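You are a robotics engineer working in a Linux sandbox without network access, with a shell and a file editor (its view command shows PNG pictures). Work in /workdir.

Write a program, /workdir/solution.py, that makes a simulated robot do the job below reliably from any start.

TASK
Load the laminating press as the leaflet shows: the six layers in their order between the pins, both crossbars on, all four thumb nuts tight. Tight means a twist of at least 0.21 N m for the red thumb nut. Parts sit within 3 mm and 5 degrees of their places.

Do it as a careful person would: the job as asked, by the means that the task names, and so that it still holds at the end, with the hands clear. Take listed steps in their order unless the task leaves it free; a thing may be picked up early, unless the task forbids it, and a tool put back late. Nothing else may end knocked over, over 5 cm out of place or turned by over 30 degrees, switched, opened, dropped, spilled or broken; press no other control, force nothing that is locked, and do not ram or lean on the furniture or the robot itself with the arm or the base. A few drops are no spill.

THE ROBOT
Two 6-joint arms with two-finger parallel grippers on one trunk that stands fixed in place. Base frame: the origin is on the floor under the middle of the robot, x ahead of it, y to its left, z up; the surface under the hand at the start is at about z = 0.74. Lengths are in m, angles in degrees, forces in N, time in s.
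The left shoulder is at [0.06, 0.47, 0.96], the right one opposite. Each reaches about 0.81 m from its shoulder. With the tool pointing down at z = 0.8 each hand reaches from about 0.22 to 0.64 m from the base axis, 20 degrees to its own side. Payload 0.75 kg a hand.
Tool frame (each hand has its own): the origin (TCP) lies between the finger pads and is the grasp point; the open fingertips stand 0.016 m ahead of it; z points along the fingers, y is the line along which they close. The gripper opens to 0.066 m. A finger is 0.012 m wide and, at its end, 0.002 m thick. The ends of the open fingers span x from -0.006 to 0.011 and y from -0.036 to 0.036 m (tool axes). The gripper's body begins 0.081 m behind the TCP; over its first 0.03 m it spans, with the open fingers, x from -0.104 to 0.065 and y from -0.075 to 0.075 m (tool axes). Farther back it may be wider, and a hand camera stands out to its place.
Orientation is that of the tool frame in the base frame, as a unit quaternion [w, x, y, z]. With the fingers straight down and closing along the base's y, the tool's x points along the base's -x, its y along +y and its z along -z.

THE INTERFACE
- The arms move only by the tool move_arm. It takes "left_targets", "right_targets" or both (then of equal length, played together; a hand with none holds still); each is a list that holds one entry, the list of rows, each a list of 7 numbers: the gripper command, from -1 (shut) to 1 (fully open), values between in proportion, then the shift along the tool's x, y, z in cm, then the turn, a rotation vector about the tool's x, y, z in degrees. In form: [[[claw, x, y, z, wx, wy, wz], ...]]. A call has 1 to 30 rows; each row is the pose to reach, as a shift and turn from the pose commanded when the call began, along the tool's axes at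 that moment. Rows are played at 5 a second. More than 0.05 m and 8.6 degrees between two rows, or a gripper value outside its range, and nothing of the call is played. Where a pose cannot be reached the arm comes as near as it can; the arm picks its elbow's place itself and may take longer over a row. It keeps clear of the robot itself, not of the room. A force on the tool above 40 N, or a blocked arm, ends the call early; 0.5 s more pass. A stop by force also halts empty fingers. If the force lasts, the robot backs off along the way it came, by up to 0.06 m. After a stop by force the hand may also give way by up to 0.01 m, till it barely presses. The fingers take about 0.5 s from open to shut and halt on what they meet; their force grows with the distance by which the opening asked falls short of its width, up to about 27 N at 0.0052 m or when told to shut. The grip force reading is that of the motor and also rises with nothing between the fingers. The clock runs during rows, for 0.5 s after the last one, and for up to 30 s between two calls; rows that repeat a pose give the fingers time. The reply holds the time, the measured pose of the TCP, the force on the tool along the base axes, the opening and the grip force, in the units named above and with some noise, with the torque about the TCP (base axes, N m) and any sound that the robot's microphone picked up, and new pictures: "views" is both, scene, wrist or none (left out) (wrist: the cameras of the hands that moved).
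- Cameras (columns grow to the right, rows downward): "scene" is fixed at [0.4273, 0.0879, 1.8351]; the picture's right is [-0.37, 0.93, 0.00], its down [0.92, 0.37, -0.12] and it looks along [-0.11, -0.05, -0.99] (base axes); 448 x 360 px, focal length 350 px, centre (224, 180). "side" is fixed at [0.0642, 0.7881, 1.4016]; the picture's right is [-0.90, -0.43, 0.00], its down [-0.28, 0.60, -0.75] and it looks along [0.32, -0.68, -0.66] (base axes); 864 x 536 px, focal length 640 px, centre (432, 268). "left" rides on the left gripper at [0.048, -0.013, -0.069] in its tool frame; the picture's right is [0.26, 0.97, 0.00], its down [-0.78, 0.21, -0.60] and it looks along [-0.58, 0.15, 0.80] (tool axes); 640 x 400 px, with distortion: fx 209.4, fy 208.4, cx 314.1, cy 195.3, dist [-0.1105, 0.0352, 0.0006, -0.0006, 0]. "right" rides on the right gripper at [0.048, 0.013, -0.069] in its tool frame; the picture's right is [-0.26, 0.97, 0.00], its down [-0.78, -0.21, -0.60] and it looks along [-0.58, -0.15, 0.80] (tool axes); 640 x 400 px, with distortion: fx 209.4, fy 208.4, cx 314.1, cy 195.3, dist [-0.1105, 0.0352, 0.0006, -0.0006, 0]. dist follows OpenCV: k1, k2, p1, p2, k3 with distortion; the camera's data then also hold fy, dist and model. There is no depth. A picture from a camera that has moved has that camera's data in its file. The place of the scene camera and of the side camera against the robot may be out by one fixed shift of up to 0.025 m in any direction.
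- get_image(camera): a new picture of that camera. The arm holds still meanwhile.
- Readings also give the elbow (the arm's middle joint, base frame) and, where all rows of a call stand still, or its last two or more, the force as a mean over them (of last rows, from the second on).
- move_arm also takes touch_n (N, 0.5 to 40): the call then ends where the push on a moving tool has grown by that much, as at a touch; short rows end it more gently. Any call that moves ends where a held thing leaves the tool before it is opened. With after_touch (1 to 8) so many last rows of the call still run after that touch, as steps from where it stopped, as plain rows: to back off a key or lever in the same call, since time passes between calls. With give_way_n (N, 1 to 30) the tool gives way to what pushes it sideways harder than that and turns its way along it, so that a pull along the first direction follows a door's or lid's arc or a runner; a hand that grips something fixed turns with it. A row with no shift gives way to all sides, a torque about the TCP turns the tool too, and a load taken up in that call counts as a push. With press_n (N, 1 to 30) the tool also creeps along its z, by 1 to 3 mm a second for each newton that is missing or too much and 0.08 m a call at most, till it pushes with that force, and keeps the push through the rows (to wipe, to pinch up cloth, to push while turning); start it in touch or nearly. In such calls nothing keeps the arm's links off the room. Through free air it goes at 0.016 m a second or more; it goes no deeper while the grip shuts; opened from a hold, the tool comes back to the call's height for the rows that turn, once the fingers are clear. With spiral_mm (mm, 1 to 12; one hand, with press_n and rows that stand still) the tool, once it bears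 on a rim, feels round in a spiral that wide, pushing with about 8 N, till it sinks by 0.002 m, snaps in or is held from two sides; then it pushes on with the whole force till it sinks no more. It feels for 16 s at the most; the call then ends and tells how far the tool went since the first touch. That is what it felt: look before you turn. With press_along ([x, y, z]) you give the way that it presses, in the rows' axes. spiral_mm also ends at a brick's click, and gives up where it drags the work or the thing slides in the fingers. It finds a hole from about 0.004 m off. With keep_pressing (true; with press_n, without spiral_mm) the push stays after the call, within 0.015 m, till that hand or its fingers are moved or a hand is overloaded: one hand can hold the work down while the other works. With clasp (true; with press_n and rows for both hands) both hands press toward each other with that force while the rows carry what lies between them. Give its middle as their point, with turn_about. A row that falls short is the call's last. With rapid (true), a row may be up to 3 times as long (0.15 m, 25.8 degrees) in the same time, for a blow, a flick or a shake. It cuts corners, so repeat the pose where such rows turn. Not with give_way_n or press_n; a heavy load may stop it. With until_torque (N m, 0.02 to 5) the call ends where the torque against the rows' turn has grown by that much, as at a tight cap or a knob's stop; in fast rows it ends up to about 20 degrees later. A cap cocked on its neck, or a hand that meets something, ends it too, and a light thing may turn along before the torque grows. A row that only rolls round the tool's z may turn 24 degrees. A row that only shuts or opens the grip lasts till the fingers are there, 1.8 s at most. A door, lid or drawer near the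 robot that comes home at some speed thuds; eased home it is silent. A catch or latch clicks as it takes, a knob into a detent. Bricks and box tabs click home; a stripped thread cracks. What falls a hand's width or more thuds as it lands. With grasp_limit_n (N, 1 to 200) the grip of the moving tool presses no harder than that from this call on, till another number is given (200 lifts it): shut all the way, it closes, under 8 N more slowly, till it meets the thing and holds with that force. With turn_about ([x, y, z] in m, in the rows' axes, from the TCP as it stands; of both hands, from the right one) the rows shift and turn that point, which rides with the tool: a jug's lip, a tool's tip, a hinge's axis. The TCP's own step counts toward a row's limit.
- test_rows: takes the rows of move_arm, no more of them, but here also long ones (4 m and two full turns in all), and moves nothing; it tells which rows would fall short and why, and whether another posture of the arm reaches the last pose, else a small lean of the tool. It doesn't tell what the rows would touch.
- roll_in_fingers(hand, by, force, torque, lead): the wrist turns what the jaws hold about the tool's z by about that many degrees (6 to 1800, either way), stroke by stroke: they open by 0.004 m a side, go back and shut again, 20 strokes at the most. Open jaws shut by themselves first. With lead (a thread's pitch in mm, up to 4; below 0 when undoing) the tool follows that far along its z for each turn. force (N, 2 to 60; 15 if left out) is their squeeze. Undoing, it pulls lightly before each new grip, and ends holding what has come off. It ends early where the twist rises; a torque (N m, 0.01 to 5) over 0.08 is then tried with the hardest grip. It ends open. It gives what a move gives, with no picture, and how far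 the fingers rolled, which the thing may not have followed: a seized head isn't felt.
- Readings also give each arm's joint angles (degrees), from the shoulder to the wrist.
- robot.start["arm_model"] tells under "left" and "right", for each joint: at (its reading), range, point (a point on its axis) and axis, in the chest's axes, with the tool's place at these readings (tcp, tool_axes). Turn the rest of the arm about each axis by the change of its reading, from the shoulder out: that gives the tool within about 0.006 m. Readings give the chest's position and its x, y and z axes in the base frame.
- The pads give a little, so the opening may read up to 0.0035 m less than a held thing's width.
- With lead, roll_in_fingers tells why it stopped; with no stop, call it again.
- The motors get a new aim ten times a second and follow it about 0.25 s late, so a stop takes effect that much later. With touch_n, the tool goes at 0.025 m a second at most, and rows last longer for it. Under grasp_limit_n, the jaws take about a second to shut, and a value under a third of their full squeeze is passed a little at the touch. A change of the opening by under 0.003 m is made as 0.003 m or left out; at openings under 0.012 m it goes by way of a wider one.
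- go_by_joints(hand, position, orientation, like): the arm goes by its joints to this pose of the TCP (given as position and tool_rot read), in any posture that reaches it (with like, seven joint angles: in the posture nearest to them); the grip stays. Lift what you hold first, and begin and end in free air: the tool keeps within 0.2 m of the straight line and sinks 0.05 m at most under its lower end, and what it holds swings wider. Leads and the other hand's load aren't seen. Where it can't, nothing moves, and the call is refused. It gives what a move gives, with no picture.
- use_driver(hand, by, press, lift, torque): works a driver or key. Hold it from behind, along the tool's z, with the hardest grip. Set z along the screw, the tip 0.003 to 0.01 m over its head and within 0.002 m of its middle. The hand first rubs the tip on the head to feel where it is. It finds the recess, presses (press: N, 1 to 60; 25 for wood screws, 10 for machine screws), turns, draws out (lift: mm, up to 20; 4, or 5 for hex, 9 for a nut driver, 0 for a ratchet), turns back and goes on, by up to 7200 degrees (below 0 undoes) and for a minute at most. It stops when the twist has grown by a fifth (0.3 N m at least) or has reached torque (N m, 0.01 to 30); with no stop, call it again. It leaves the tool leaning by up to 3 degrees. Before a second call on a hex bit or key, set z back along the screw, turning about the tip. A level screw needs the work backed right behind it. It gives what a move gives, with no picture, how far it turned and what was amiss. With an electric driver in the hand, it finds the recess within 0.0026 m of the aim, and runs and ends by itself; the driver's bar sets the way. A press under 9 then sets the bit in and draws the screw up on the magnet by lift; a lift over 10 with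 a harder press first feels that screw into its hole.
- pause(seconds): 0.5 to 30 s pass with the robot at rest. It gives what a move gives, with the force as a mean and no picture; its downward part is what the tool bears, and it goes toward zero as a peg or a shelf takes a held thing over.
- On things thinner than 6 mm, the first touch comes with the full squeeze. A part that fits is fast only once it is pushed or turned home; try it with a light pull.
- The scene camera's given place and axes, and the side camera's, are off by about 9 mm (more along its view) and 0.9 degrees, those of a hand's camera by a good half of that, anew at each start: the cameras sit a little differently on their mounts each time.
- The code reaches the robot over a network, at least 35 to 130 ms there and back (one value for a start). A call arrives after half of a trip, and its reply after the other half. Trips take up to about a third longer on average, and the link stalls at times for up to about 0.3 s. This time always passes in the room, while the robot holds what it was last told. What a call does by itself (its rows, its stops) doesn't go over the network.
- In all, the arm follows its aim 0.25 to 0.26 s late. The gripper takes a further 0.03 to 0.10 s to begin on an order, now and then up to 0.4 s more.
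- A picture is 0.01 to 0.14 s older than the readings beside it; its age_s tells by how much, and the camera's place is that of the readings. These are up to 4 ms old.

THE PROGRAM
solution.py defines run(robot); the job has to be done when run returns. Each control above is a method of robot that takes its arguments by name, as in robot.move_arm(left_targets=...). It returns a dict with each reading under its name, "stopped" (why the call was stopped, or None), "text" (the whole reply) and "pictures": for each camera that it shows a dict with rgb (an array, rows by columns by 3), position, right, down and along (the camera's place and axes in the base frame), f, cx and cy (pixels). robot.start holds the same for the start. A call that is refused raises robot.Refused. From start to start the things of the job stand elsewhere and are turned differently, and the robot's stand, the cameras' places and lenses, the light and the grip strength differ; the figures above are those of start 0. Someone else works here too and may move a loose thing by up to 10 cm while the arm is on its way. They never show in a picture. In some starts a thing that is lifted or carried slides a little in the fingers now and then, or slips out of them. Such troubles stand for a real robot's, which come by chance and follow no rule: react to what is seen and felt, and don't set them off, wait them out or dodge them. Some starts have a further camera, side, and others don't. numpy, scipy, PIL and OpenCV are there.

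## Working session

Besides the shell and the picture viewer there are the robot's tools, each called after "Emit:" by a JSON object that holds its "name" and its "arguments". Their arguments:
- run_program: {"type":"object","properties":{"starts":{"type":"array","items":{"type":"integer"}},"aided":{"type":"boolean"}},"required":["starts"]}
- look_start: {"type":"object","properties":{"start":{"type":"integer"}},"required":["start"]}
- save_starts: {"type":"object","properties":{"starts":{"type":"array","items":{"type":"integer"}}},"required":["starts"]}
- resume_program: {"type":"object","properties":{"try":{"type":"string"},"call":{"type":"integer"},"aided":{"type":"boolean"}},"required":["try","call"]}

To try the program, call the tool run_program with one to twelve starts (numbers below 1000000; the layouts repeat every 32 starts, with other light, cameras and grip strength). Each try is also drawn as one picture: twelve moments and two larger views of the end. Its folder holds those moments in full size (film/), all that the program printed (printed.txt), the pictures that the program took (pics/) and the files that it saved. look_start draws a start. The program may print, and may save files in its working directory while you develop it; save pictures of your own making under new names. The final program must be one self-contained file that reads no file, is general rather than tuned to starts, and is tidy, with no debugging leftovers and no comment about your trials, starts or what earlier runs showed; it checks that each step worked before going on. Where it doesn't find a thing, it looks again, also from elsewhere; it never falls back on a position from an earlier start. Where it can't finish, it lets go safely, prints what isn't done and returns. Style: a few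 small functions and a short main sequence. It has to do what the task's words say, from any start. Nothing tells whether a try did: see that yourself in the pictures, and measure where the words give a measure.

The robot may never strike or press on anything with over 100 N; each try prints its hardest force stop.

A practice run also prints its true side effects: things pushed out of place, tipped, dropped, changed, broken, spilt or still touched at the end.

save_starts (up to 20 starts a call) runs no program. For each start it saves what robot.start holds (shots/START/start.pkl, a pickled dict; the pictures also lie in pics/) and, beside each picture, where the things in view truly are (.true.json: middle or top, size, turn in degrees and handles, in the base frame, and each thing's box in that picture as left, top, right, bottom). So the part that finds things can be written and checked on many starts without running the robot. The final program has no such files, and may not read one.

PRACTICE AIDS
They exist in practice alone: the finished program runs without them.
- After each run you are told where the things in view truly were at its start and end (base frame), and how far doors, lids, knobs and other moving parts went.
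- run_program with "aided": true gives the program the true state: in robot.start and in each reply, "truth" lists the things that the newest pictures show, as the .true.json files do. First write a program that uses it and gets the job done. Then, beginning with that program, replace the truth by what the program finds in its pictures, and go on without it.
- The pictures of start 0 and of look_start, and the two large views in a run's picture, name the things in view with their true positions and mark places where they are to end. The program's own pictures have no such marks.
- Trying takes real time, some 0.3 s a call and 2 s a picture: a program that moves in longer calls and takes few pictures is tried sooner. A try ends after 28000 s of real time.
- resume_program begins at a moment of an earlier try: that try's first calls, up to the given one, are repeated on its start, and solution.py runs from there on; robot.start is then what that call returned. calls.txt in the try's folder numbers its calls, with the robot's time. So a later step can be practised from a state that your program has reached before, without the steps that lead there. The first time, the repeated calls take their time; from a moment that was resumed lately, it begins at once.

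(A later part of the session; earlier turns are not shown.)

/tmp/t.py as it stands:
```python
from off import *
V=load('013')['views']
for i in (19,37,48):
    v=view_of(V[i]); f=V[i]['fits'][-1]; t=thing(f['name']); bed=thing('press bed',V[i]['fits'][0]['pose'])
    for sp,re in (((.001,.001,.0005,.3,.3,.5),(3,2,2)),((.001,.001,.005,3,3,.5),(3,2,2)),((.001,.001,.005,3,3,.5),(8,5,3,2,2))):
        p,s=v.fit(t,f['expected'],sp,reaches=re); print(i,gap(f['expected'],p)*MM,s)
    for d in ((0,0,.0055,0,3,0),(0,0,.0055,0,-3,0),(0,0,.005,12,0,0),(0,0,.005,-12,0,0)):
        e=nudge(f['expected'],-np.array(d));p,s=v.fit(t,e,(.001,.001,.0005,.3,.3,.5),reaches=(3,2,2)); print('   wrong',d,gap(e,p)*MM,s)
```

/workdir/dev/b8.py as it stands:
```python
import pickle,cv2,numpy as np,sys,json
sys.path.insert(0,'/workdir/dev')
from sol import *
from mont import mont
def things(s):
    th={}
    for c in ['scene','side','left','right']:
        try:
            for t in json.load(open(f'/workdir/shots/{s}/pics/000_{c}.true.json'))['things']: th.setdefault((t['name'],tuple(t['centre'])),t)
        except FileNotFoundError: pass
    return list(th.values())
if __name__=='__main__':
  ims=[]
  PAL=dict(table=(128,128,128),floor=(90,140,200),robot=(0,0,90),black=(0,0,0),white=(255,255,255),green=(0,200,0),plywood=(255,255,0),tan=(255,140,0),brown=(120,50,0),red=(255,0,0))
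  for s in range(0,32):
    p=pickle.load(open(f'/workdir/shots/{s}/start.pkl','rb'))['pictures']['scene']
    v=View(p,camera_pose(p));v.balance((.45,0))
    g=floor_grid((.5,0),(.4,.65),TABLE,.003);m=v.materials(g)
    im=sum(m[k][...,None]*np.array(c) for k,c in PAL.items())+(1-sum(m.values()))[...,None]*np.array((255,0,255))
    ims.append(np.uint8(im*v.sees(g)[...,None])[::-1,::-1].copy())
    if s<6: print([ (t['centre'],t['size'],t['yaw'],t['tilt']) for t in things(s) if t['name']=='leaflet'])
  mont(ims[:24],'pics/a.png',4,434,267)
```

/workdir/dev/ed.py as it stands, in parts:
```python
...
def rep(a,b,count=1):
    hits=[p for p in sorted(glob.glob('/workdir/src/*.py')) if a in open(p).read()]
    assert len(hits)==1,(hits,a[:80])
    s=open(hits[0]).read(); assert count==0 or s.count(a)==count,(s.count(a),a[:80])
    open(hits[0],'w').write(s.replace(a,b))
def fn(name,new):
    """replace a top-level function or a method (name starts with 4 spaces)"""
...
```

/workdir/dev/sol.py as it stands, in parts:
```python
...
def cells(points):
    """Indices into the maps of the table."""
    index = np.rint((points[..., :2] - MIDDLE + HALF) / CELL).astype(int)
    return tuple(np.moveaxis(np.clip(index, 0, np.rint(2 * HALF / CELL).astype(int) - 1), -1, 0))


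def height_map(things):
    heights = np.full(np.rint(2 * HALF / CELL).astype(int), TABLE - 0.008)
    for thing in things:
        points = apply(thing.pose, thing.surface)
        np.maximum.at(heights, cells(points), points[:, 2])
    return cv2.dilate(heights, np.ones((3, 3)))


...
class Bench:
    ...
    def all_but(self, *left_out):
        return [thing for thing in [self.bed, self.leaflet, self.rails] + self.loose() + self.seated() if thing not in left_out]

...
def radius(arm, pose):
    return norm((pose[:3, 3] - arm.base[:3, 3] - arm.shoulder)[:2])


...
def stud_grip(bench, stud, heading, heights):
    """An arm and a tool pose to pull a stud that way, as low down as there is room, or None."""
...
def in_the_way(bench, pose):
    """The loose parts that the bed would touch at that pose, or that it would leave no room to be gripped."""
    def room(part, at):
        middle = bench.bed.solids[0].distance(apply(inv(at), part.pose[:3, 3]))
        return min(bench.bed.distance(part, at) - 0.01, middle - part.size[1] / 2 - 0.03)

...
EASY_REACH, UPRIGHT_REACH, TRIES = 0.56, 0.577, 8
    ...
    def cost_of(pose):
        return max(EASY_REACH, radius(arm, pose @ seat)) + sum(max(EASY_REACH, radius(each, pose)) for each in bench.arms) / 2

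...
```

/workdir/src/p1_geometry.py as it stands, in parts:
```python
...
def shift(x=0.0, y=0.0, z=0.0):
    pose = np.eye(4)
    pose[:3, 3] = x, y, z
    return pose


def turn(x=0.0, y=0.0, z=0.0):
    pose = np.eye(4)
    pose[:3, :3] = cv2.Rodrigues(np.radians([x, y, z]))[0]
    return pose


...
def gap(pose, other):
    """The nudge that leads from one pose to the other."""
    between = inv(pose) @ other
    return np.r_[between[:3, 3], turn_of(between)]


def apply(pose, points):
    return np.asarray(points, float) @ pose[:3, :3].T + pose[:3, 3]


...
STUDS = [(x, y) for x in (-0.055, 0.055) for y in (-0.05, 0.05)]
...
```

```bash
cd /workdir && cat src/p5_plans.py src/p7_nuts.py src/p9_main.py src/dbg.py
```

```text
# ---------------------------------------------------------------- planning grasps

def loft(*sections):
    """Points that fill the body through rectangles (z, x from, x to, y from, y to), given in mm."""
    sections = np.array(sections, float)
    spaced = lambda a, b: np.linspace(a, b, 2 + int(np.max(abs(b - a)) / 9))
    return np.array([(x, y, z) for a, b in zip(sections, sections[1:]) for z, x0, x1, y0, y1 in spaced(a, b)
                     for x in spaced(x0, x1) for y in spaced(y0, y1)]) / 1000


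Grasp = namedtuple("Grasp", "cost approach held opening")
ALL_LEANS, LOADING_LEANS = range(-180, 180, 6), range(-12, 31, 6)  # with others the camera would not see the bed
STAND_FRONT = 0.165
FINGER = loft((16, -3, 9, 0, 2), (-14, -13, 15, 3, 17), (-50, -28, 28, 6, 27), (-76, -20, 20, 6, 28))
BODY = np.vstack([loft((-76, -20, 20, -76, 76), (-100, -28, 28, -76, 76)),
                  loft((-73, 45, 58, -28, 28), (-84, 20, 64, -28, 28)),
                  loft((-97, -102, -95, -24, 24), (-120, -116, -30, -24, 24)),
                  loft((-135, -35, 35, -35, 35), (-170, -35, 35, -35, 35))])


def crowding(arm, tool, opening, heights):
    """The cost of what the fingers brush when the hand comes straight down to that pose; infinite if it cannot."""
    if not (arm.reaches(tool) and arm.reaches(raised(tool))) or apply(arm.forward(arm.joints_for(tool)), BODY)[:, 0].min() < STAND_FRONT:
        return np.inf
    finger = FINGER + (0, opening / 2, 0)
    *fingers, body = (apply(tool, points) for points in (finger, finger * (1, -1, 1), BODY))
    depths = [(heights[cells(points)] - points[:, 2]).max() for points in fingers]
    if max(depths) > 0.007 or (body[:, 2] - np.maximum(heights[cells(body)], REST_TOP)).min() < 0.004:
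        return np.inf
    return sum(2 + 200 * depth for depth in depths if depth > 0)


def span(thing, grasp):
    """The thing's width between the fingers."""
    return thing.size[2 if abs(grasp[2, 1]) > 0.7 else 1]


def grasps(thing, leans):
    """Ways to grip a thing, in its frame, the cheapest first. Closing fingers square a thing that they meet askew."""
    askew = (0, -5, 5, -12, 12, -24, 24)
    if thing.round:
        ways = itertools.product([0], [0], range(0, 360, 15), leans, [0], [0], (0.014, 0.008))
    else:
        faces = [face for face in (0, 90, -90) if (thing.pose @ turn(x=face))[2, 2] > 0.35]
        ways = itertools.product(faces, np.linspace(-0.42, 0.42, 21) * thing.size[0], (0, 180),
                                 [lean for lean in leans if abs(lean) <= (18 if thing.thin else 54)],
                                 askew[:3] if thing.thin and tilt_of(thing.pose) < 10 else askew, [0] if thing.is_layer else askew,
                                 (0.014, 0.008))

    def cost(face, offset, _, lean, skew, swivel, slack):
        return (abs(face) / 20 + abs(offset) / 0.016 + (offset / 0.04) ** 2 + abs(lean) / 12 - lean / 100
                + abs(skew) / 4 + abs(swivel) / 5 + 1.5 * (slack < 0.01))

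    for way in sorted(ways, key=lambda way: cost(*way)):
        face, offset, yaw, lean, skew, swivel, slack = way
        width, height = thing.size[[2, 1] if face else [1, 2]]
        depth = min(height + 0.004, 0.01, max(height, thing.pose[2, 3] - TABLE) + 0.002)
        pinch = shift(offset, 0, -thing.size[2] / 2) @ turn(x=face) @ shift(z=height / 2 - depth + 0.004)
        deeper = thing.is_layer * width / 2 * np.sin(np.radians(abs(skew)))
        tool = turn(z=yaw) @ turn(y=lean) @ DOWN @ shift(-0.003, 0, 0.004 + deeper - FINGER_END)
        yield Grasp(cost(*way), pinch @ turn(x=skew) @ turn(z=swivel) @ tool, pinch @ tool, width + slack + abs(swivel) / 1500)


def alike(thing, pose):
    """The poses that cannot be told from this one."""
    return [pose @ turn(z=yaw) for yaw in range(0, 360, 20 if thing.round else 180)]


def plan_grasp(bench, arm, thing, goal, leans):
    """The cheapest grasp that has room both where the thing lies and at its goal, or None."""
    heights, best = height_map(bench.all_but(thing)), (np.inf, None)
    for grasp in grasps(thing, leans):
        if grasp.cost >= best[0]:
            break
        tool = thing.pose @ grasp.approach
        cost = grasp.cost + crowding(arm, tool, grasp.opening + 0.002, heights) + abs(arm.joints_for(tool)[5]) / 500
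        if cost < best[0] and plan_goal(arm, thing, grasp.held, goal, heights) is not None:
            best = cost, grasp
    return best[1]


def tipping(thing, grasp):
    """How a held thing must be tipped on its support for the hand to lean by no more than 45 degrees."""
    axis, excess = np.cross(grasp[:3, 2], (0, 0, -1)), np.degrees(np.arccos(min(1, -grasp[2, 2]))) - 45
    tip = turn(*axis / (norm(axis) + 1e-9) * max(0, excess))
    return shift(z=-thing.size[2] - apply(tip, thing.surface)[:, 2].min()) @ tip


def plan_goal(arm, thing, grasp, goal, heights, centre=None):
    """Of the goal's like poses that have room the one from which the camera sees most of the bed, or None."""
    def cost(pose):
        tool = pose @ grasp
        return abs(arm.joints_for(tool)[5]) / 5000 + (0 if centre is None else norm((tool @ arm.mount - centre)[:2, 3]))

    tip = tipping(thing, grasp)
    poses = [pose @ tip for pose in alike(thing, goal) if arm.reaches(pose @ tip @ grasp)]
    return next((pose for pose in sorted(poses, key=cost)
                 if crowding(arm, shift(z=0.003) @ pose @ grasp, span(thing, grasp) + 0.01, heights) < np.inf), None)


def radius(arm, pose):
    return norm((pose[:3, 3] - arm.base[:3, 3] - arm.shoulder)[:2])


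def nearest_arm(bench, pose):
    return min(bench.arms, key=lambda arm: radius(arm, pose))


def parking_place(bench, arm, part):
    """A pose on bare table within easy reach, near the part and away from the bed."""
    points = floor_grid(MIDDLE, HALF, TABLE + part.size[2], CELL)
    reach, from_bed, from_part = (norm((points - at)[..., :2], axis=-1) for at in
                                  (arm.shoulder + arm.base[:3, 3], bench.bed.pose[:3, 3], part.pose[:3, 3]))
    cost = from_part + 3 * np.maximum(0, 0.35 - from_bed) + 9 * ((reach < 0.27) | (reach > 0.55) | (points[..., 0] < 0.3))
    taken = ~bench.bare | (height_map(bench.all_but(part)) > TABLE)
    places = []
    for yaw in range(0, 180, 30):
        costs = cost + 9 * (correlate(taken, footprint(part, yaw, CELL, 0.022) < 0) > 0.5)
        at = np.unravel_index(costs.argmin(), costs.shape)
        places.append((costs[at], shift(*points[at]) @ turn(z=yaw)))
    cost, pose = min(places, key=lambda place: place[0])
    if cost > 9:
        raise Trouble(f"there is no room to put the {part.name} down")
    return pose


def stud_grip(bench, stud, heading, heights):
    """An arm and a tool pose to pull a stud that way, as low down as there is room, or None."""
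    for height, side in itertools.product((0.03, 0.05, 0.077), (90, -90)):
        tips = shift(*apply(bench.bed.pose, (*stud, height))) @ turn(z=heading + side) @ DOWN
        arm, tool = nearest_arm(bench, tips), tips @ shift(-0.002, 0, -FINGER_END)
        if not crowding(arm, tool, 0.046, heights):
            return arm, tool


def in_the_way(bench, pose):
    """The loose parts that the bed would touch at that pose, or that it would leave no room to be gripped."""
    def room(part, at):
        middle = bench.bed.solids[0].distance(apply(inv(at), part.pose[:3, 3]))
        return min(bench.bed.distance(part, at) - 0.01, middle - part.size[1] / 2 - 0.03)

    return [part for part in bench.loose() if norm((part.pose - pose)[:2, 3]) < 0.27
            and room(part, pose) < min(0, room(part, bench.bed.pose) - 0.002)]


def plan_drag(bench, cost_of, staying):
    """The pull on a stud that slides the bed to its cheapest pose: arm, grip, way and the parts in that way."""
    bed, heights, rim = bench.bed, height_map(bench.all_but()), bench.bed.solids[0].edges[0][::3]
    blocked = lambda pose: (~bench.smooth[cells(apply(pose, rim))]).sum()
    best = (cost_of(bed.pose) - 0.003, None)
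    for stud, heading in itertools.product(STUDS, range(0, 360, 15)):
        grip = stud_grip(bench, stud, heading, heights)
        pose, step, parts = bed.pose, 0.006 * turn(z=heading)[:3, 0], set()
        for count in range(1, 15) if grip else ():
            swing = np.degrees(np.cross(pose[:3, :2] @ stud, step)[2] / 0.0103)
            pose = shift(*step) @ pose @ shift(*stud) @ turn(z=swing) @ inv(shift(*stud))
            parts = parts | set(in_the_way(bench, pose))
            if blocked(pose) > blocked(bed.pose) + 2 or parts & set(staying) or radius(grip[0], shift(*step * count) @ grip[1]) > 0.578:
                break
            cost = cost_of(pose) + 0.0009 * count + 0.0003 * abs(gap(bed.pose, pose)[5]) + 0.008 * len(parts)
            best = min(best, (cost, (*grip, step * count, parts)), key=lambda plan: plan[0])
    return best[1]


# ---------------------------------------------------------------- tightening

BARS_TOP, PITCH, FREE_WAY, STROKE = 0.065, 0.00125, 2200, 320
SNUG, TIGHT = 0.14, 0.45  # readings in N m; they include about 0.06 of the wrist's own friction


def measure_nut(bench, arm, nut):
    """Finds the bed, and how far down its stud the nut has got."""
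    view = arm.look()
    bench.track_bed(view)
    starts = [nut.pose @ shift(z=z) for z in (-0.004, 0.004)]
    pose, share = view.fit(nut, nut.pose, (0.001, 0.001, 0.005, 0.3, 0.3, 0.01), starts=starts, reaches=(5, 3, 2, 2))
    note('  nut', gap(nut.pose, pose) * MM, share, nut.seat[2, 3], truth('nut', pose))  #DBG
    if share < 0.5:
        raise Trouble("a thumb nut is not on its stud")
    nut.seat = nut.seat @ shift(z=gap(nut.pose, pose)[2])
    nut.pose = pose


def centre_on_nut(bench, arm, nut):
    measure_nut(bench, arm, nut)
    tool = upright(arm, *nut.pose[:2, 3], bench.bed.pose[2, 3] + BARS_TOP + 0.007 + FINGER_END, arm.sign * arm.joints[5])
    if norm((tool - arm.pose)[:3, 3] * (1, 1, 0.5)) > 0.0015:
        arm.move(tool, 0.03)
        arm.settle(tool, 0.001)
        arm.relax()


def stroke(arm, nut):
    """Turns the nut between the fingers through one stroke, or less if it is tight before. Gives that angle."""
    arm.roll(-STROKE / 2)
    arm.grip(0)
    if not holds(arm, nut.size[1]):
        raise Trouble("the fingers missed a thumb nut")
    angle = nut.twist = 0
    while angle < STROKE and nut.twist < TIGHT:
        angle = min(STROKE, angle + (10 if nut.twist > SNUG else max(20, (FREE_WAY - nut.turned - angle) / 2)))
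        nut.twist = arm.roll(angle - STROKE / 2)
    note('  stroke', angle, nut.twist, arm.opening)  #DBG
    arm.grip(nut.size[1] + 0.014)
    nut.turned += angle
    nut.seat = nut.seat @ shift(z=-PITCH * angle / 360)
    return angle


def screw_down(bench, nut):
    """Turns a nut till it is tight, but by no more than its free way, lest it tip the crossbar."""
    arm = nearest_arm(bench, nut.pose)
    bring_within_reach(bench, arm, nut.seat)
    bench.track_bed(look_down_on(bench, arm, bench.bed.pose))
    arm.grip(nut.size[1] + 0.014)
    arm.move(upright(arm, *nut.pose[:2, 3], CARRY_HEIGHT))
    angle = 0
    for _ in range(7):
        centre_on_nut(bench, arm, nut)
        angle += stroke(arm, nut)
        if nut.twist >= TIGHT:
            break
    measure_nut(bench, arm, nut)
    note('SCREWED', angle, nut.twist, nut.seat[2, 3])  #DBG
    rise(arm)
    return angle


def tighten(bench):
    """Goes round the nuts until none of them gives any more."""
    nuts = sorted((part for part in bench.parts if part.round), key=lambda nut: nut.pose[1, 3])
    for _ in range(5):
        if max([attempt(bench, screw_down, nut) for nut in nuts]) <= 60:
            break
    if any(nut.twist < TIGHT or nut.seat[2, 3] > BARS_TOP + nut.size[2] + 0.003 for nut in nuts):
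        raise Trouble("a thumb nut is not tight on its crossbar")


def all_parts():
    cork = lambda: layer("cork pad", "tan", 0.005)
    return [cork(), layer("green backing strip", "green", 0.002), layer("plywood core", "plywood", 0.015),
            layer("white laminate strip", "white", 0.002), cork(), layer("black caul", "black", 0.018),
            crossbar(), crossbar(), thumb_nut(), thumb_nut(), thumb_nut(), thumb_nut()]


def steps(parts):
    """For each part in its order, its name and the seats on the bed that it may take."""
    height = 0.0
    for part in parts:
        if part.is_layer:
            height += part.size[2]
            yield part.name, [shift(z=height)]
        elif part.round:
            yield part.name, [shift(x, y, STUD_TOP) for x, y in STUDS]
        else:
            yield part.name, [shift(x, 0, height + part.size[2]) @ turn(z=90) for x, _ in STUDS[::2]]


def run(robot):
    bench = Bench(robot, all_parts())
    bench.survey()
    for arm in bench.arms:
        bench.make_way(arm)
        calibrate(arm, bench.bed)
    for name, seats in steps(bench.parts):
        attempt(bench, load_part, name, seats)
        save(bench)  #DBG
    tighten(bench)
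    bench.make_way(None)
    print('DONE')  #DBG
import pickle, time, traceback
np.set_printoptions(precision=4, suppress=True, linewidth=200)
LOG, TRACE, VIEWS, FALLEN = [], [], [], []
MM = np.repeat([1000, 1], 3)


def note(*a):
    def f(v):
        if isinstance(v, np.ndarray) and v.shape == (4, 4):
            return f"<{v[0,3]:.4f} {v[1,3]:.4f} {v[2,3]:.4f} y{yaw_of(v):.1f} t{tilt_of(v):.1f}>"
        if isinstance(v, (float, np.floating)): return f"{round(v, 4):.3g}"
        if isinstance(v, np.ndarray) and v.ndim == 1: return '[' + ' '.join(f"{x:.4f}".rstrip('0') if abs(x) < .1 else f"{x:.2f}" for x in v) + ']'
        return str(v)
    TRACE.append(f"{len(LOG)} v{len(VIEWS) - 1}: " + ' '.join(f(v) for v in a))


class Spy:
    def __init__(self, robot):
        self.robot, self.start, self.Refused = robot, robot.start, robot.Refused

    def __getattr__(self, name):
        def call(**kw):
            r = getattr(self.robot, name)(**kw)
            LOG.append((name, kw, {k: v for k, v in r.items() if k != 'pictures'}))
            odd = [l for l in r['text'].split('\n') if not l.startswith(('left_', 'right_', 'time', 'chest')) and 'allow a turn' not in l]
            if odd and name != 'get_image': note('  TEXT', name, ' | '.join(odd)[:400])
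            return r
        return call


_init, _fit = View.__init__, View.fit


def _vinit(self, *a, **k):
    _init(self, *a, **k)
    self.rec = dict(call=len(LOG), picture=self.picture, pose=self.pose, table_colour=self.table_colour,
                    blinds=[p for p, s in self.blinds], fits=[])
    VIEWS.append(self.rec)


def _vfit(self, thing, expected, spread, others=(), *a, **k):
    pose, share = _fit(self, thing, expected, spread, others, *a, **k)
    self.rec['fits'].append(dict(name=thing.name, expected=expected, spread=spread, pose=pose, share=share, cam=self.pose,
                                 others=[(o.name, o.pose) for o in others],
                                 uv=np.float32(self.project(apply(pose, self.outline(thing, pose, others)[0])))))
    return pose, share


View.__init__, View.fit = _vinit, _vfit


def truth(name, near=None):
    for n, kw, r in LOG[::-1]:
        c = [t for t in r.get('truth') or [] if name in t['name']]
        if c:
            if near is not None: c = [min(c, key=lambda t: norm(np.subtract(t['centre'], near[:3, 3])))]
            return [(t['centre'], t['yaw'], t['tilt']) for t in c]


def save(bench):
    st = dict(bed=bench.bed.pose, leaflet=bench.leaflet.pose, scene_pose=bench.scene_pose, free=np.packbits(bench.bare), smooth=np.packbits(bench.smooth),
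              parts=[(p.pose, p.seat) for p in bench.parts], rails=np.float32(bench.rails.surface), flags=[(p.fell, p.handled) for p in bench.parts],
              arms=[{k: getattr(a, k) for k in ('bias', 'base', 'mount', 'aim', 'table_colour', 'claw', 'shoulder', 'upper', 'forearm', 'hand', 'kink', 'joints', 'pose', 'opening', 'drift', 'side', 'sign')} for a in bench.arms])
    STATES[len(LOG)] = pickle.loads(pickle.dumps(st))


STATES = {}
_run = run


def run(robot):
    t0 = time.process_time()
    try:
        _run(Spy(robot))
    except Exception:
        TRACE.append(traceback.format_exc()); print(traceback.format_exc().splitlines()[-1])
    finally:
        note('cpu', time.process_time() - t0)
        open('trace.txt', 'w').write('\n'.join(TRACE) + '\n')
        for v in VIEWS:
            v['picture'] = dict(v['picture']); v['picture']['rgb'] = cv2.imencode('.jpg', np.asarray(v['picture']['rgb']), [cv2.IMWRITE_JPEG_QUALITY, 96, cv2.IMWRITE_JPEG_SAMPLING_FACTOR, cv2.IMWRITE_JPEG_SAMPLING_FACTOR_444])[1]
        pickle.dump(dict(log=LOG, views=VIEWS, states=STATES, fallen=FALLEN), open('log.pkl', 'wb'))


def restore(robot, st=None):
    import base64, zlib
    st = st or pickle.loads(zlib.decompress(base64.b64decode(STATE)))
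    b = Bench.__new__(Bench)
    b.robot, b.bed, b.leaflet, b.parts, b.arms = robot, press_bed(), leaflet(), all_parts(), []
    b.rails = Thing('rests', 'tan', (0.01, 0.01, 0.01)); b.rails.pose = np.eye(4)
    b.bed.pose, b.leaflet.pose, b.scene_pose = st['bed'], st['leaflet'], st['scene_pose']
    shape = floor_grid(MIDDLE, HALF, TABLE, CELL).shape[:2]
    b.bare, b.smooth = (np.unpackbits(st.get(k, st['free']))[:shape[0] * shape[1]].reshape(shape) > 0 for k in ('free', 'smooth'))
    for p, (pose, seat) in zip(b.parts, st['parts']): p.pose, p.seat = pose, seat
    for p, f in zip(b.parts, st.get('flags', [])): p.fell, p.handled = f
    b.rails.surface = st.get('rails', b.rails.surface)
    for d in st['arms']:
        a = Arm.__new__(Arm); a.__dict__.update(d); a.robot = robot; a.load = a.grasp = None
        a.blinds = {side: finger_blind(side) for side in (-1, 1)}
        b.arms.append(a)
    return b
```

```bash
cd /workdir && cat src/p6_handling.py; cat dev/mkdrop.sh dev/build.py; cat dev/t.py
```

```text
# ---------------------------------------------------------------- finding loose parts

def look_down_on(bench, arm, pose, swivel=0):
    """Takes a picture from above, with the thing's length across it unless the hand is to swivel."""
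    bench.make_way(arm)
    x, y = toward = (pose[:3, 3] - arm.base[:3, 3] - arm.shoulder)[:2]
    lean = np.degrees(np.arcsin(np.clip((norm(toward) - 0.52) / 0.42, 0, 0.7))) / norm(toward)
    swing = np.degrees(np.arctan2(y, x))
    yaw = swing + wrap(yaw_of(pose) + 90 - swing, 180) + swivel
    arm.claw = 1.0
    arm.move(shift(*pose[:2, 3], TABLE + 0.02) @ turn(y * lean, -x * lean) @ turn(z=yaw) @ DOWN @ shift(z=-0.2))
    return arm.look()


def measure(view, part, others):
    """Finds a loose part near where it was seen last, level unless it is clearly not. Tells how well it fits."""
    guess, score = view.search(part, part.pose[:2, 3], (0.025, 0.025), part.pose[2, 3], 0.002, part.covers)
    if score < 0.03:
        return 0.0
    toward_eye = (view.pose - guess)[:3, 3] / (view.pose - guess)[2, 3]
    starts = [shift(*toward_eye * z) @ guess for z in (-0.014, -0.007, 0.007, 0.014)]
    pose, share = view.fit(part, guess, (0.01, 0.01, 0.008, 0.15, 1, 5), others, starts, (5, 3, 2, 2))
    tilts = [start @ turn(x=roll) for start in (guess, starts[0], starts[-1]) for roll in (-14, 0, 14)]
    tilted = view.fit(part, guess, (0.01, 0.01, 0.008, 6, 6, 5), others, tilts)
    note('  measure', part.name, guess, score, pose, share, *tilted, truth(part.name, pose))  #DBG
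    if tilted[1] > share + 0.15:
        pose, share = tilted
    if share > 0.5:
        part.pose = pose
    return share


def lookalikes(view, part, others):
    """Poses at any height and tilt at which the part's outline lies on the picture's edges."""
    middle = shift(z=-part.size[2] / 2)
    if part.round:
        tilts = [np.eye(4), turn(x=180)] + [turn(z=yaw) @ turn(x=roll) for yaw in range(0, 360, 30) for roll in (35, 90)]
    else:
        tilts = [turn(y=pitch) @ turn(x=roll) for pitch in (-18, 0, 18) for roll in range(-60, 91, 30)]
    for z in TABLE + part.size[2] + np.arange(0, 0.11, 0.025):
        guess, _ = view.search(part, part.pose[:2, 3], (0.05, 0.05), z, 0.002, (), others)
        for tilt in tilts:
            yield view.fit(part, guess @ middle @ tilt @ inv(middle), (0.02, 0.02, 0.02, 15, 15, 8), reaches=(12, 8, 6, 4, 3, 2, 2))


def find_fallen(bench, arm, part):
    """Finds a part that may lie anyhow, by looking from three sides. Tells how well it fits."""
    views = [look_down_on(bench, arm, part.pose, swivel) for swivel in (-70, 70, 0)]
    others, best = [other for other in bench.parts if other is not part and other.pose is not None], (0.0, part.pose)
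    for view in views:
        for pose, _ in sorted(lookalikes(view, part, others), key=lambda fit: -fit[1] - view.shows(part, fit[0], others))[:8]:
            merit = 0
            for each in views:
                pose, share = each.fit(part, pose, (0.003, 0.003, 0.003, 3, 3, 2), reaches=(4, 3, 2, 2))
                merit += share * each.shows(part, pose, others) ** 0.5 / len(views)
            best = max(best, (merit, pose), key=lambda fit: fit[0])
    note('FALLEN', part.name, part.pose, *best, best[1][2, :3], truth(part.name, best[1]))  #DBG
    FALLEN.append(dict(view=len(VIEWS) - 3, name=part.name, start=part.pose, index=bench.parts.index(part), call=len(LOG))); save(bench)  #DBG
    merit, pose = best
    if merit > 0.4:
        part.pose = pose if part.round or pose[2, 2] > 0 else pose @ shift(z=-part.size[2]) @ turn(x=180)
    return merit, views[-1]


def covers(view, upper, lower):
    """Whether one part lies on the other, by the colour where they cross."""
    points = apply(lower.pose, lower.face)
    crossing = points[beside(upper, points, -0.001)]
    if len(crossing) < 3:
        return False
    materials = view.materials(crossing)
    return materials[upper.colour].mean() > materials[lower.colour].mean()


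def inspect(bench, arm, part):
    """Measures a part and its neighbours from above. Gives the neighbour that lies on it, if any."""
    share, view = find_fallen(bench, arm, part) if part.fell else (0, look_down_on(bench, arm, part.pose))
    near = [other for other in bench.loose() if other is not part and part.distance(other) < 0.04]
    for other in near:
        measure(view, other, [])
    if not part.fell:
        share = measure(view, part, [other for other in near if not other.thin])
    upper = next((other for other in near if covers(view, other, part)), None)
    if upper is None and share < 0.5:
        part.fell = True
        raise Trouble(f"the {part.name} is not where it was")
    points = floor_grid(part.pose[:2, 3], (0.12, 0.12), REST_TOP - 0.002, CELL)
    rails = view.sees(points - (0, 0, 0.012), [part, bench.bed, *near], 0.004) & view.sees(points, [part], 0.004)
    bench.rails.surface = points[rails & (view.materials(points)["tan"] > 0.6)]
    return upper


def watch(arm):
    """Measures how the load sits in the fingers. Gives the picture."""
    part, view, expected = arm.load, arm.look(), arm.pose @ inv(arm.grasp)
    spread = (0.003, 0.001, 0.003, 2, 5, 0.01 if part.round else 1)
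    part.pose, share = view.fit(part, expected, spread, reaches=(5, 3, 2, 2))
    if share < 0.75:
        pivot = arm.grasp @ shift(0.003, 0, FINGER_END)
        starts = [expected @ pivot @ shift(x, 0, z) @ turn(y=pitch) @ inv(pivot)
                  for x, z, pitch in itertools.product((-0.005, 0.005), (-0.003, 0.003), (-20, -10, -4, 4, 10, 20))]
        part.pose, share = view.fit(part, expected, np.multiply(spread, 3), starts=starts)
    note('  watch', gap(expected, part.pose) * MM, share, arm.opening)  #DBG
    if share < 0.5 or not holds(arm, part.size[1]):
        raise Trouble(f"the {part.name} has slipped")
    if part.thin:  # it goes between the pins however it is rolled, so the hand need not make up for that
        _, y, z = part.pose[:3, :3].T @ arm.pose[:3, 1]
        part.pose = part.pose @ turn(x=np.degrees(np.arctan(z / y)))
    arm.grasp = inv(part.pose) @ arm.pose
    return view


# ---------------------------------------------------------------- handling

EASY_REACH, UPRIGHT_REACH, TRIES = 0.56, 0.577, 8


def holds(arm, width):
    return arm.claw == -1 and -0.006 < arm.opening - width < 0.004


def raised(tool):
    return shift(z=max(0.0, CARRY_HEIGHT - tool[2, 3])) @ tool


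def drawn_back(tool, distance):
    """The pose shifted upward along the faces of the fingers."""
    up = tool[2, :3] * (1, 0, 1)
    return tool @ shift(*up / norm(up) * distance)


def rise(arm):
    """Goes up, slowly at first."""
    clear = drawn_back(arm.pose, 0.02)
    arm.move(clear, 0.04)
    if clear[2, 3] < CARRY_HEIGHT - 0.005:
        arm.move(raised(clear), 0.1)


def pull_stud(arm, grip, way):
    arm.grip(0.046)
    arm.move(raised(grip))
    arm.move(grip, 0.05)
    arm.grip(0)
    goal = aim = shift(*way) @ grip
    for _ in range(3):
        arm.move(aim, 0.02)
        aim = shift(*np.clip((goal - arm.pose)[:2, 3], -0.008, 0.008)) @ aim
    arm.relax()
    arm.grip(0.046)
    rise(arm)


def drag_bed(bench, cost_of, staying=()):
    """Slides the bed by a stud so as to lower the cost of its pose, or clears the way for that. Tells if it could."""
    plan = plan_drag(bench, cost_of, staying)
    if plan is None:
        return False
    arm, grip, way, parts = plan
    if parts:
        put_aside(bench, parts.pop(), staying)
        return True
    before = bench.bed.pose
    bench.track_bed(look_down_on(bench, arm, before))
    if norm((bench.bed.pose - before)[:2, 3]) < 0.008:
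        pull_stud(arm, level(bench.bed.pose, 0) @ inv(level(before, 0)) @ grip, way)
        bench.survey()
        note('DRAGGED', arm.side, way, before, bench.bed.pose, cost_of(bench.bed.pose))  #DBG
    return True


def bring_within_reach(bench, arm, seat):
    """Slides the bed nearer if the seat is too far away, and so that both arms can still get at it."""
    def cost_of(pose):
        return max(EASY_REACH, radius(arm, pose @ seat)) + sum(max(EASY_REACH, radius(each, pose)) for each in bench.arms) / 2

    for _ in range(8):
        if radius(arm, bench.bed.pose @ seat) < UPRIGHT_REACH or not drag_bed(bench, cost_of):
            return


def pick_up(bench, arm, part, grasp):
    bench.make_way(arm)
    arm.grip(grasp.opening)
    arm.move(raised(drawn_back(part.pose @ grasp.approach, 0.025)))
    for _ in range(3):
        expected = part.pose
        arm.move(drawn_back(expected @ grasp.approach, 0.025), 0.03 if part.fell else 0.08)
        pose, share = arm.look().fit(part, expected, (0.004, 0.004, 0.003, 1.5, 1.5, 0.01 if part.round else 2))
        note('  near', gap(expected, pose) * MM, share, truth(part.name, pose))  #DBG
        if share < 0.55:
            raise Trouble(f"the {part.name} is not where it was")
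        part.pose = pose
        if norm(gap(expected, pose)[:3]) < 0.004:
            break
    arm.move(part.pose @ grasp.approach, 0.01)
    if part.pose[2, 3] > TABLE + 0.008:
        arm.settle(part.pose @ grasp.approach, 0.0015)
    note('  at', gap(part.pose @ grasp.approach, arm.pose) * MM)  #DBG
    arm.grip(0, 12 if part.thin else 200)
    part.handled = True
    if not holds(arm, span(part, grasp.held)):
        part.fell = True
        raise Trouble(f"the fingers missed the {part.name}")
    arm.load, arm.grasp = part, grasp.held @ shift(*gap(part.pose @ grasp.approach, arm.pose)[:3] * (1, 0, 1))
    rise(arm)


def release(arm):
    arm.grip(arm.opening + 0.009)
    arm.load = None
    rise(arm)


def set_down(bench, arm, place):
    part = arm.load
    place = plan_goal(arm, part, arm.grasp, place, height_map(bench.all_but(part)) - 0.005)
    if place is None:
        raise Trouble(f"the {part.name} cannot be put down")
    arm.move(raised(place @ arm.grasp))
    arm.move(shift(z=0.016) @ place @ arm.grasp, 0.1)
    arm.move(shift(z=0.002 if part.thin else -0.002) @ place @ arm.grasp, 0.01)
    part.pose, part.fell = place, tilt_of(place) > 10
    release(arm)


def start_on_guides(bench, arm, seat):
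    """Lines the held part up over its pins or studs and lowers it a little. Tells whether it went on."""
    part, bed = arm.load, bench.bed

    def tool(height):
        return bed.pose @ shift(z=part.guides + height + part.size[2] - seat[2, 3]) @ seat @ arm.grasp

    for _ in range(3):
        aimed = tool(0.007)
        arm.move(aimed, 0.04)
        bench.track_bed(watch(arm), part)
        if norm(gap(aimed, tool(0.007)) * (1, 1, 1, 0.001, 0.001, 0.002)) < 0.003:
            break
    arm.settle(tool(0.004), 0.001)
    arm.move(tool(-0.008), 0.01)
    note('  entered', gap(tool(-0.008), arm.pose) * MM)  #DBG
    arm.wiggle()
    note('  wiggled', gap(tool(-0.008), arm.pose) * MM)  #DBG
    watch(arm)
    highest = apply(inv(bed.pose) @ part.pose, part.face * (1, 0, 1))[:, 2].max()
    note('  depth', 1000 * (part.guides + part.size[2] - highest))  #DBG
    return highest < part.guides + part.size[2] - 0.003


def carry_over(bench, arm, seat):
    """Brings the held part over its seat. Gives that one of the seat's like poses which suits the grip."""
    part, bed = arm.load, bench.bed
    watch(arm)
    for _ in range(4):
        goal = plan_goal(arm, part, arm.grasp, bed.pose @ seat, height_map(bench.all_but(part)) - 0.005, bed.pose)
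        if goal is None:
            break
        seat, tool = inv(bed.pose) @ goal, goal @ arm.grasp
        arm.move(raised(tool))
        bench.track_bed(watch(arm), part)
        if norm(gap(tool, bed.pose @ seat @ arm.grasp) * np.repeat([1, 0.002], 3)) < 0.008:
            return seat
    raise Trouble(f"the {part.name} sits badly in the fingers")


def put_in(bench, arm, seat):
    """Carries the held part to its seat on the bed and lets it down there."""
    part, seat = arm.load, carry_over(bench, arm, seat)
    if not any(start_on_guides(bench, arm, seat) for _ in range(6)):
        raise Trouble(f"the {part.name} does not go in")
    arm.move(bench.bed.pose @ shift(z=0.005 if part.thin else 0.003) @ seat @ arm.grasp, 0.02)
    note('  low', gap(bench.bed.pose @ seat @ arm.grasp, arm.pose) * MM)  #DBG
    release(arm)
    if not is_seated(bench, arm, part, seat):
        part.fell = True
        raise Trouble(f"the {part.name} does not lie in its place")


def is_seated(bench, arm, part, seat):
    """Looks whether the part lies in that seat, and if so keeps that in mind."""
    view = look_down_on(bench, arm, bench.bed.pose)
    bench.track_bed(view, part)
    expected = bench.bed.pose @ seat
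    pose, share = view.fit(part, expected, (0.001, 0.001, 0.001, 0.3, 0.3, 0.5), reaches=(3, 2, 2))
    note('SEATED', part.name, gap(expected, pose) * MM, share, view.shows(part, pose), truth(part.name, pose))  #DBG
    if share > 0.5 and view.shows(part, pose) > 0.3:
        part.seat, part.pose = seat, expected
    return part.seat is not None


def put_aside(bench, part, chain=()):
    """Moves a part to bare table, or else what lies on it or crowds it."""
    for arm in sorted(bench.arms, key=lambda arm: radius(arm, part.pose)):
        if radius(arm, part.pose) < 0.8:
            upper = inspect(bench, arm, part)
            if upper is not None and upper not in chain:
                return put_aside(bench, upper, (*chain, part))
            place = parking_place(bench, arm, part)
            grasp = plan_grasp(bench, arm, part, place, ALL_LEANS)
            note('ASIDE', part.name, arm.side, place, *(grasp or ())[:2]); save(bench)  #DBG
            if grasp is not None:
                pick_up(bench, arm, part, grasp)
                return set_down(bench, arm, place)
    nearest = min((other for other in [bench.bed, *bench.loose()] if other not in (*chain, part)), key=part.distance)
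    if part.distance(nearest) > 0.04:
        raise Trouble(f"the {part.name} cannot be gripped")
    if nearest is not bench.bed:
        return put_aside(bench, nearest, (*chain, part))
    if not drag_bed(bench, lambda pose: -min(0.045, bench.bed.distance(part, pose)), (*chain, part)):
        raise Trouble(f"the {part.name} cannot be gripped")


def load_part(bench, name, seats):
    """Puts a loose part of that name on the nearest of the seats that are still open."""
    parts = [part for part in bench.loose() if part.name == name]
    if not parts:
        raise Trouble(f"no {name} is in sight")
    part = min(parts, key=lambda part: radius(nearest_arm(bench, part.pose), part.pose) - part.handled - part.fell)
    seats = [seat for seat in seats if not any(np.allclose(other.seat[:, 3], seat[:, 3]) for other in bench.seated())]
    for _ in range(5):
        arm = nearest_arm(bench, part.pose)
        seat = min(seats, key=lambda seat: radius(arm, bench.bed.pose @ seat))
        if not part.fell:
            bring_within_reach(bench, arm, seat)
        upper = inspect(bench, arm, part)
        if any(norm((bench.bed.pose @ each - part.pose)[:3, 3]) < 0.004 and is_seated(bench, arm, part, each) for each in seats):
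            return
        grasp = None if upper else plan_grasp(bench, arm, part, bench.bed.pose @ seat, LOADING_LEANS)
        note('PLAN', part.name, arm.side, radius(arm, part.pose), radius(arm, bench.bed.pose @ seat), *(grasp or ())[:2], upper and upper.name); save(bench)  #DBG
        if grasp is not None and span(part, grasp.held) == part.size[1]:
            pick_up(bench, arm, part, grasp)
            return put_in(bench, arm, seat)
        put_aside(bench, upper or part)
    raise Trouble(f"the {name} cannot be brought to the press")


def let_go(bench):
    """Puts down what a hand still holds and takes both hands clear."""
    for arm in bench.arms:
        part = arm.load
        if part is not None:
            part.pose, part.fell = level(arm.pose @ inv(arm.grasp), REST_TOP), True
        if part is not None and holds(arm, span(part, arm.grasp)):
            rise(arm)
            set_down(bench, arm, parking_place(bench, arm, part))
        elif arm.pose[2, 3] < CARRY_HEIGHT - 0.01:
            release(arm)
        arm.load = None


def attempt(bench, step, *arguments):
    """Runs a step. When it fails, everything is looked for anew and the step is tried again."""
    for tried in range(TRIES):
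        try:
            if tried:
                let_go(bench)
                bench.survey()
            return step(bench, *arguments)
        except (Trouble, bench.robot.Refused) as trouble:
            note('TROUBLE', trouble)  #DBG
            if tried == TRIES - 1:
                raise


#!/bin/bash
# mkdrop.sh P_LAYER P_SMALL plain starts...
cd /workdir; python3 - "$@" <<'P'
import sys,pickle
keys=[list(pickle.load(open(f'shots/{s}/start.pkl','rb'))['left_position']) for s in sys.argv[3:]]
open('/tmp/drop.py','w').write(open('dev/drop.py').read().replace('PLAIN_KEYS',repr([[float(x) for x in k] for k in keys])).replace('P_LAYER',sys.argv[1]).replace('P_SMALL',sys.argv[2]))
P
python3 dev/build.py /tmp/drop.py; python3 -c "import ast;ast.parse(open('solution.py').read())"; python3 -m pyflakes solution.py 2>/dev/null
"""build.py [exp.py] [--final] [resume=RUN:CALL]"""
import sys,glob,os,pickle,base64,zlib
os.chdir('/workdir')
final='--final' in sys.argv
parts=sorted(glob.glob('src/p*.py'))+[a for a in sys.argv[1:] if a.endswith('.py')]+([] if final else ['src/dbg.py'])
s=''.join(open(p).read() for p in parts)
if final: s=''.join(l for l in s.splitlines(True) if '#DBG' not in l).rstrip()+'\n'
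if not final: open('dev/sol.py','w').write(s)
for a in sys.argv:
    if a.startswith('resume='):
        run,call=a[7:].split(':')
        st=pickle.load(open(glob.glob(f'runs/{run}'+('' if 'start' in run else '*'))[0]+'/log.pkl','rb'))['states']
        if int(call) not in st: print(sorted(st))
        s+=f"\nSTATE = {base64.b64encode(zlib.compress(pickle.dumps(st[int(call)])))!r}\n"
open('solution.py','w').write(s)
print(len(s.splitlines()),'lines')
from fake import *
import time,sol
for s in range(32):
    b=fake(s);b.bare=b.smooth=b.free;t0=time.time();out=[]
    edge=min([.21]+[apply(p.pose,p.surface)[:,0].min() for p in [b.bed]+b.loose()])
    def drag(bench,cost_of,staying=()):
        plan=plan_drag(bench,cost_of,staying)
        if plan is None: return False
        arm,grip,way,parts=plan
        if parts: p=parts.pop();p.pose=None;out.append('-'+p.name[:3]);return True
        stud=min(STUDS,key=lambda st:norm(apply(b.bed.pose,(*st,0))[:2]-grip[:2,3]));n=round(norm(way)/.006);pose=b.bed.pose
        for _ in range(n):
            pose=shift(*way/n)@pose@shift(*stud)@turn(z=np.degrees(np.cross(pose[:3,:2]@stud,way/n)[2]/.0103))@inv(shift(*stud))
        b.set_bed(pose);out.append('d');return True
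    sol.drag_bed=drag
    for p,(name,seats) in zip(b.parts,steps(b.parts)):
        arm=b.arms[[0,1,0,0,1,1,0,1,0,0,1,1][b.parts.index(p)]] if p.pose is None else nearest_arm(b,p.pose)
        seats=[x for x in seats if not any(np.allclose(o.seat[:,3],x[:,3]) for o in b.seated())]
        seat=min(seats,key=lambda x:radius(arm,b.bed.pose@x))
        bring_within_reach(b,arm,seat);r=radius(arm,b.bed.pose@seat)
        out.append('.' if r<.578 else f'[{r:.3f}]');p.seat=seat;b.set_bed(b.bed.pose)
    print(s,''.join(out),np.round(b.bed.pose[:2,3],2),f'{time.time()-t0:.0f}s')
```

```bash
cd /workdir && cat dev/ed.py dev/fake.py && python3 - <<'P'
import sys; sys.path.insert(0,'dev')
from ed import *
rep("+ 0.008 * len(parts)","+ 0.02 * len(parts)")
P
python3 dev/build.py && cd dev && time python3 t.py
```

```text
import glob
def rep(a,b,count=1):
    hits=[p for p in sorted(glob.glob('/workdir/src/*.py')) if a in open(p).read()]
    assert len(hits)==1,(hits,a[:80])
    s=open(hits[0]).read(); assert count==0 or s.count(a)==count,(s.count(a),a[:80])
    open(hits[0],'w').write(s.replace(a,b))
def fn(name,new):
    """replace a top-level function or a method (name starts with 4 spaces)"""
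    import re
    ind=name[:len(name)-len(name.lstrip())];name=name.strip()
    pat=re.compile(r'^'+ind+r'def '+name+r'\(.*?\n(?=\n*(?:'+(r' {0,4}' if ind else '')+r'\S|\Z))',re.S|re.M)
    hits=[p for p in sorted(glob.glob('/workdir/src/p*.py')) if pat.search(open(p).read())]
    assert len(hits)==1,(hits,name)
    s=open(hits[0]).read();m=pat.search(s)
    rest=s[m.end():]
    open(hits[0],'w').write(s[:m.start()]+(new.strip('\n')+'\n'+rest if new else rest.lstrip('\n')))
import sys; sys.path.insert(0,'/workdir/dev')
from off import *
from b8 import things
class R: pass
def fake(s):
    r=R(); r.start=pickle.load(open(f'/workdir/shots/{s}/start.pkl','rb'))
    b=Bench(r,all_parts()); T=things(s)
    P=lambda t,h: shift(*t['centre'])@shift(z=h)@turn(z=t['yaw'])
    used=[]
    for p in b.parts:
        c=[t for t in T if p.name in t['name'] and t not in used]
        if c: p.pose=P(c[0],p.size[2]/2); used.append(c[0])
    b.bed.pose=level(P([t for t in T if 'press' in t['name']][0],0),BED_TOP)
    p=r.start['pictures']['scene'];v=View(p,camera_pose(p));v.balance(MIDDLE);b.leaflet.pose=b.found=find_leaflet(v)
    for L in [t for t in T if 'leaflet' in t['name']][:1]: b.leaflet.pose=level(shift(*L['centre'])@turn(z=-90+wrap(L['yaw']+90,180)),TABLE)@shift(y=-.0965)@turn(x=63)@shift(y=.1485)
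    pts=floor_grid(MIDDLE,HALF,TABLE,CELL); b.free=pts[...,0]>.21
    for t in T:
        if 'rest' in t['name']:
            q=Thing('r','tan',t['size']); q.pose=P(t,0); b.free&=~beside(q,pts,0)
    return b
1483 lines
0 .dd......-thud....d. [ 0.36 -0.06] 2s
1 .d-bla-gred........... [0.36 0.  ] 3s
2 dd............ [ 0.33 -0.02] 1s
3 d.d........... [0.36 0.  ] 1s
4 ddd[0.642].[0.642]ddd-thud......... [ 0.35 -0.03] 6s
5 ............ [ 0.36 -0.02] 0s
6 .d......dd[0.582].... [0.35 0.  ] 2s
7 d............ [ 0.35 -0.02] 1s
8 d............ [ 0.36 -0.  ] 1s
9 .dd........... [0.31 0.04] 2s
10 .d........... [0.34 0.01] 1s
11 d...........d. [ 0.32 -0.05] 1s
12 d............ [0.36 0.  ] 1s
13 d.......d..... [ 0.31 -0.03] 1s
14 d.......d..... [ 0.35 -0.03] 1s
15 .d........... [0.37 0.01] 1s
16 dd............ [ 0.36 -0.01] 1s
17 .d..........d. [ 0.31 -0.03] 1s
18 .-cordd......d..... [0.32 0.04] 2s
19 .d........... [0.37 0.01] 1s
20 .-plydd........... [0.36 0.01] 2s
21 d............ [ 0.32 -0.03] 1s
22 .-cordd........... [0.3  0.04] 2s
23 d...........d. [ 0.37 -0.  ] 1s
24 d............ [ 0.35 -0.01] 1s
25 dd............ [ 0.34 -0.03] 2s
26 ............ [ 0.35 -0.02] 0s
27 -plyd............ [ 0.35 -0.01] 2s
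28 d............ [ 0.35 -0.01] 1s
29 .d........... [0.39 0.  ] 1s
30 dd............ [ 0.37 -0.02] 2s
31 d-plyd.......d..... [ 0.32 -0.03] 2s
real	0m55.134s
user	0m54.500s
sys	0m0.841s
```

```bash
cd /workdir && python3 - <<'P'
import sys; sys.path.insert(0,'dev')
from ed import *
fn('plan_drag','''
def slides(bench, stud, heading):
    """Step by step, the way that a stud is pulled and the bed's pose, as far as the table is smooth."""
    def blocked(at):
        return (~bench.smooth[cells(apply(at, bench.bed.solids[0].edges[0][::3]))]).sum()

    pose, step = bench.bed.pose, 0.006 * turn(z=heading)[:3, 0]
    for count in range(1, 15):
        swing = np.degrees(np.cross(pose[:3, :2] @ stud, step)[2] / BED_GYRATION ** 2)
        pose = shift(*step) @ pose @ shift(*stud) @ turn(z=swing) @ inv(shift(*stud))
        if blocked(pose) > blocked(bench.bed.pose) + 2:
            return
        yield step * count, pose


def plan_drag(bench, cost_of, staying):
    """The pull on a stud that slides the bed to its cheapest pose: arm, grip, way and the parts in that way."""
    bed, heights, best = bench.bed, height_map(bench.all_but()), (np.inf, None)
    for stud, heading in itertools.product(STUDS, range(0, 360, 15)):
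        (arm, tool), parts = stud_grip(bench, stud, heading, heights), set()
        for way, pose in slides(bench, stud, heading) if arm else ():
            parts = parts | set(in_the_way(bench, pose))
            if parts & set(staying) or radius(arm, shift(*way) @ tool) > UPRIGHT_REACH:
                break
            gain = cost_of(bed.pose) - cost_of(pose) - 0.15 * norm(way) - 0.0003 * abs(gap(bed.pose, pose)[5])
            if gain > 0.003 and 0.025 * len(parts) - gain < best[0]:
                best = 0.025 * len(parts) - gain, (arm, tool, way, parts)
    return best[1]
''')
rep('''    """An arm and a tool pose to pull a stud that way, as low down as there is room, or None."""''','''    """An arm and a tool pose to pull a stud that way, as low down as there is room."""''')
rep('''            return arm, tool

''','''            return arm, tool
    return None, None

''')
rep("EASY_REACH, UPRIGHT_REACH, TRIES = 0.56, 0.577, 8","TRIES = 8")
rep("STAND_FRONT = 0.165\n","STAND_FRONT, EASY_REACH, UPRIGHT_REACH = 0.165, 0.56, 0.577\nBED_GYRATION = 0.1015  # about a stud; it sets how the bed swings round when that stud is pulled\n")
P
python3 dev/build.py && cd dev && time python3 t.py
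```

```text
1495 lines
0 .dd......-thud....d. [ 0.36 -0.06] 2s
1 .dddd..........d. [0.35 0.01] 3s
2 dd............ [ 0.33 -0.02] 1s
3 d.d........... [0.36 0.  ] 1s
4 ddd-plyddd-thu[0.596].d.......... [ 0.35 -0.03] 5s
5 ............ [ 0.36 -0.02] 0s
6 .d......dd-crod..... [ 0.35 -0.01] 2s
7 d............ [ 0.35 -0.02] 1s
8 d............ [ 0.36 -0.  ] 1s
9 .dd........... [0.31 0.04] 2s
10 .d........... [0.34 0.01] 1s
11 d...........d. [ 0.32 -0.05] 1s
12 d............ [0.36 0.  ] 1s
13 d.......d..... [ 0.31 -0.03] 1s
14 d.......d..... [ 0.35 -0.03] 1s
15 .d........... [0.37 0.01] 1s
16 dd............ [ 0.36 -0.01] 1s
17 .d..........d. [ 0.31 -0.03] 1s
18 .d-cord......d..... [0.32 0.04] 3s
19 .d........... [0.37 0.01] 1s
20 .-plydd........... [0.36 0.01] 2s
21 d............ [ 0.32 -0.03] 1s
22 .d-cord........... [0.29 0.04] 1s
23 d...........d. [ 0.37 -0.  ] 1s
24 d............ [ 0.35 -0.01] 1s
25 dd............ [ 0.34 -0.03] 2s
26 ............ [ 0.35 -0.02] 0s
27 -plyd............ [ 0.35 -0.01] 2s
28 d............ [ 0.35 -0.01] 1s
29 .d........... [0.39 0.  ] 1s
30 dd............ [ 0.37 -0.02] 1s
31 d-plyd.......d..... [ 0.32 -0.03] 2s
real	0m52.028s
user	0m51.566s
sys	0m0.700s
```

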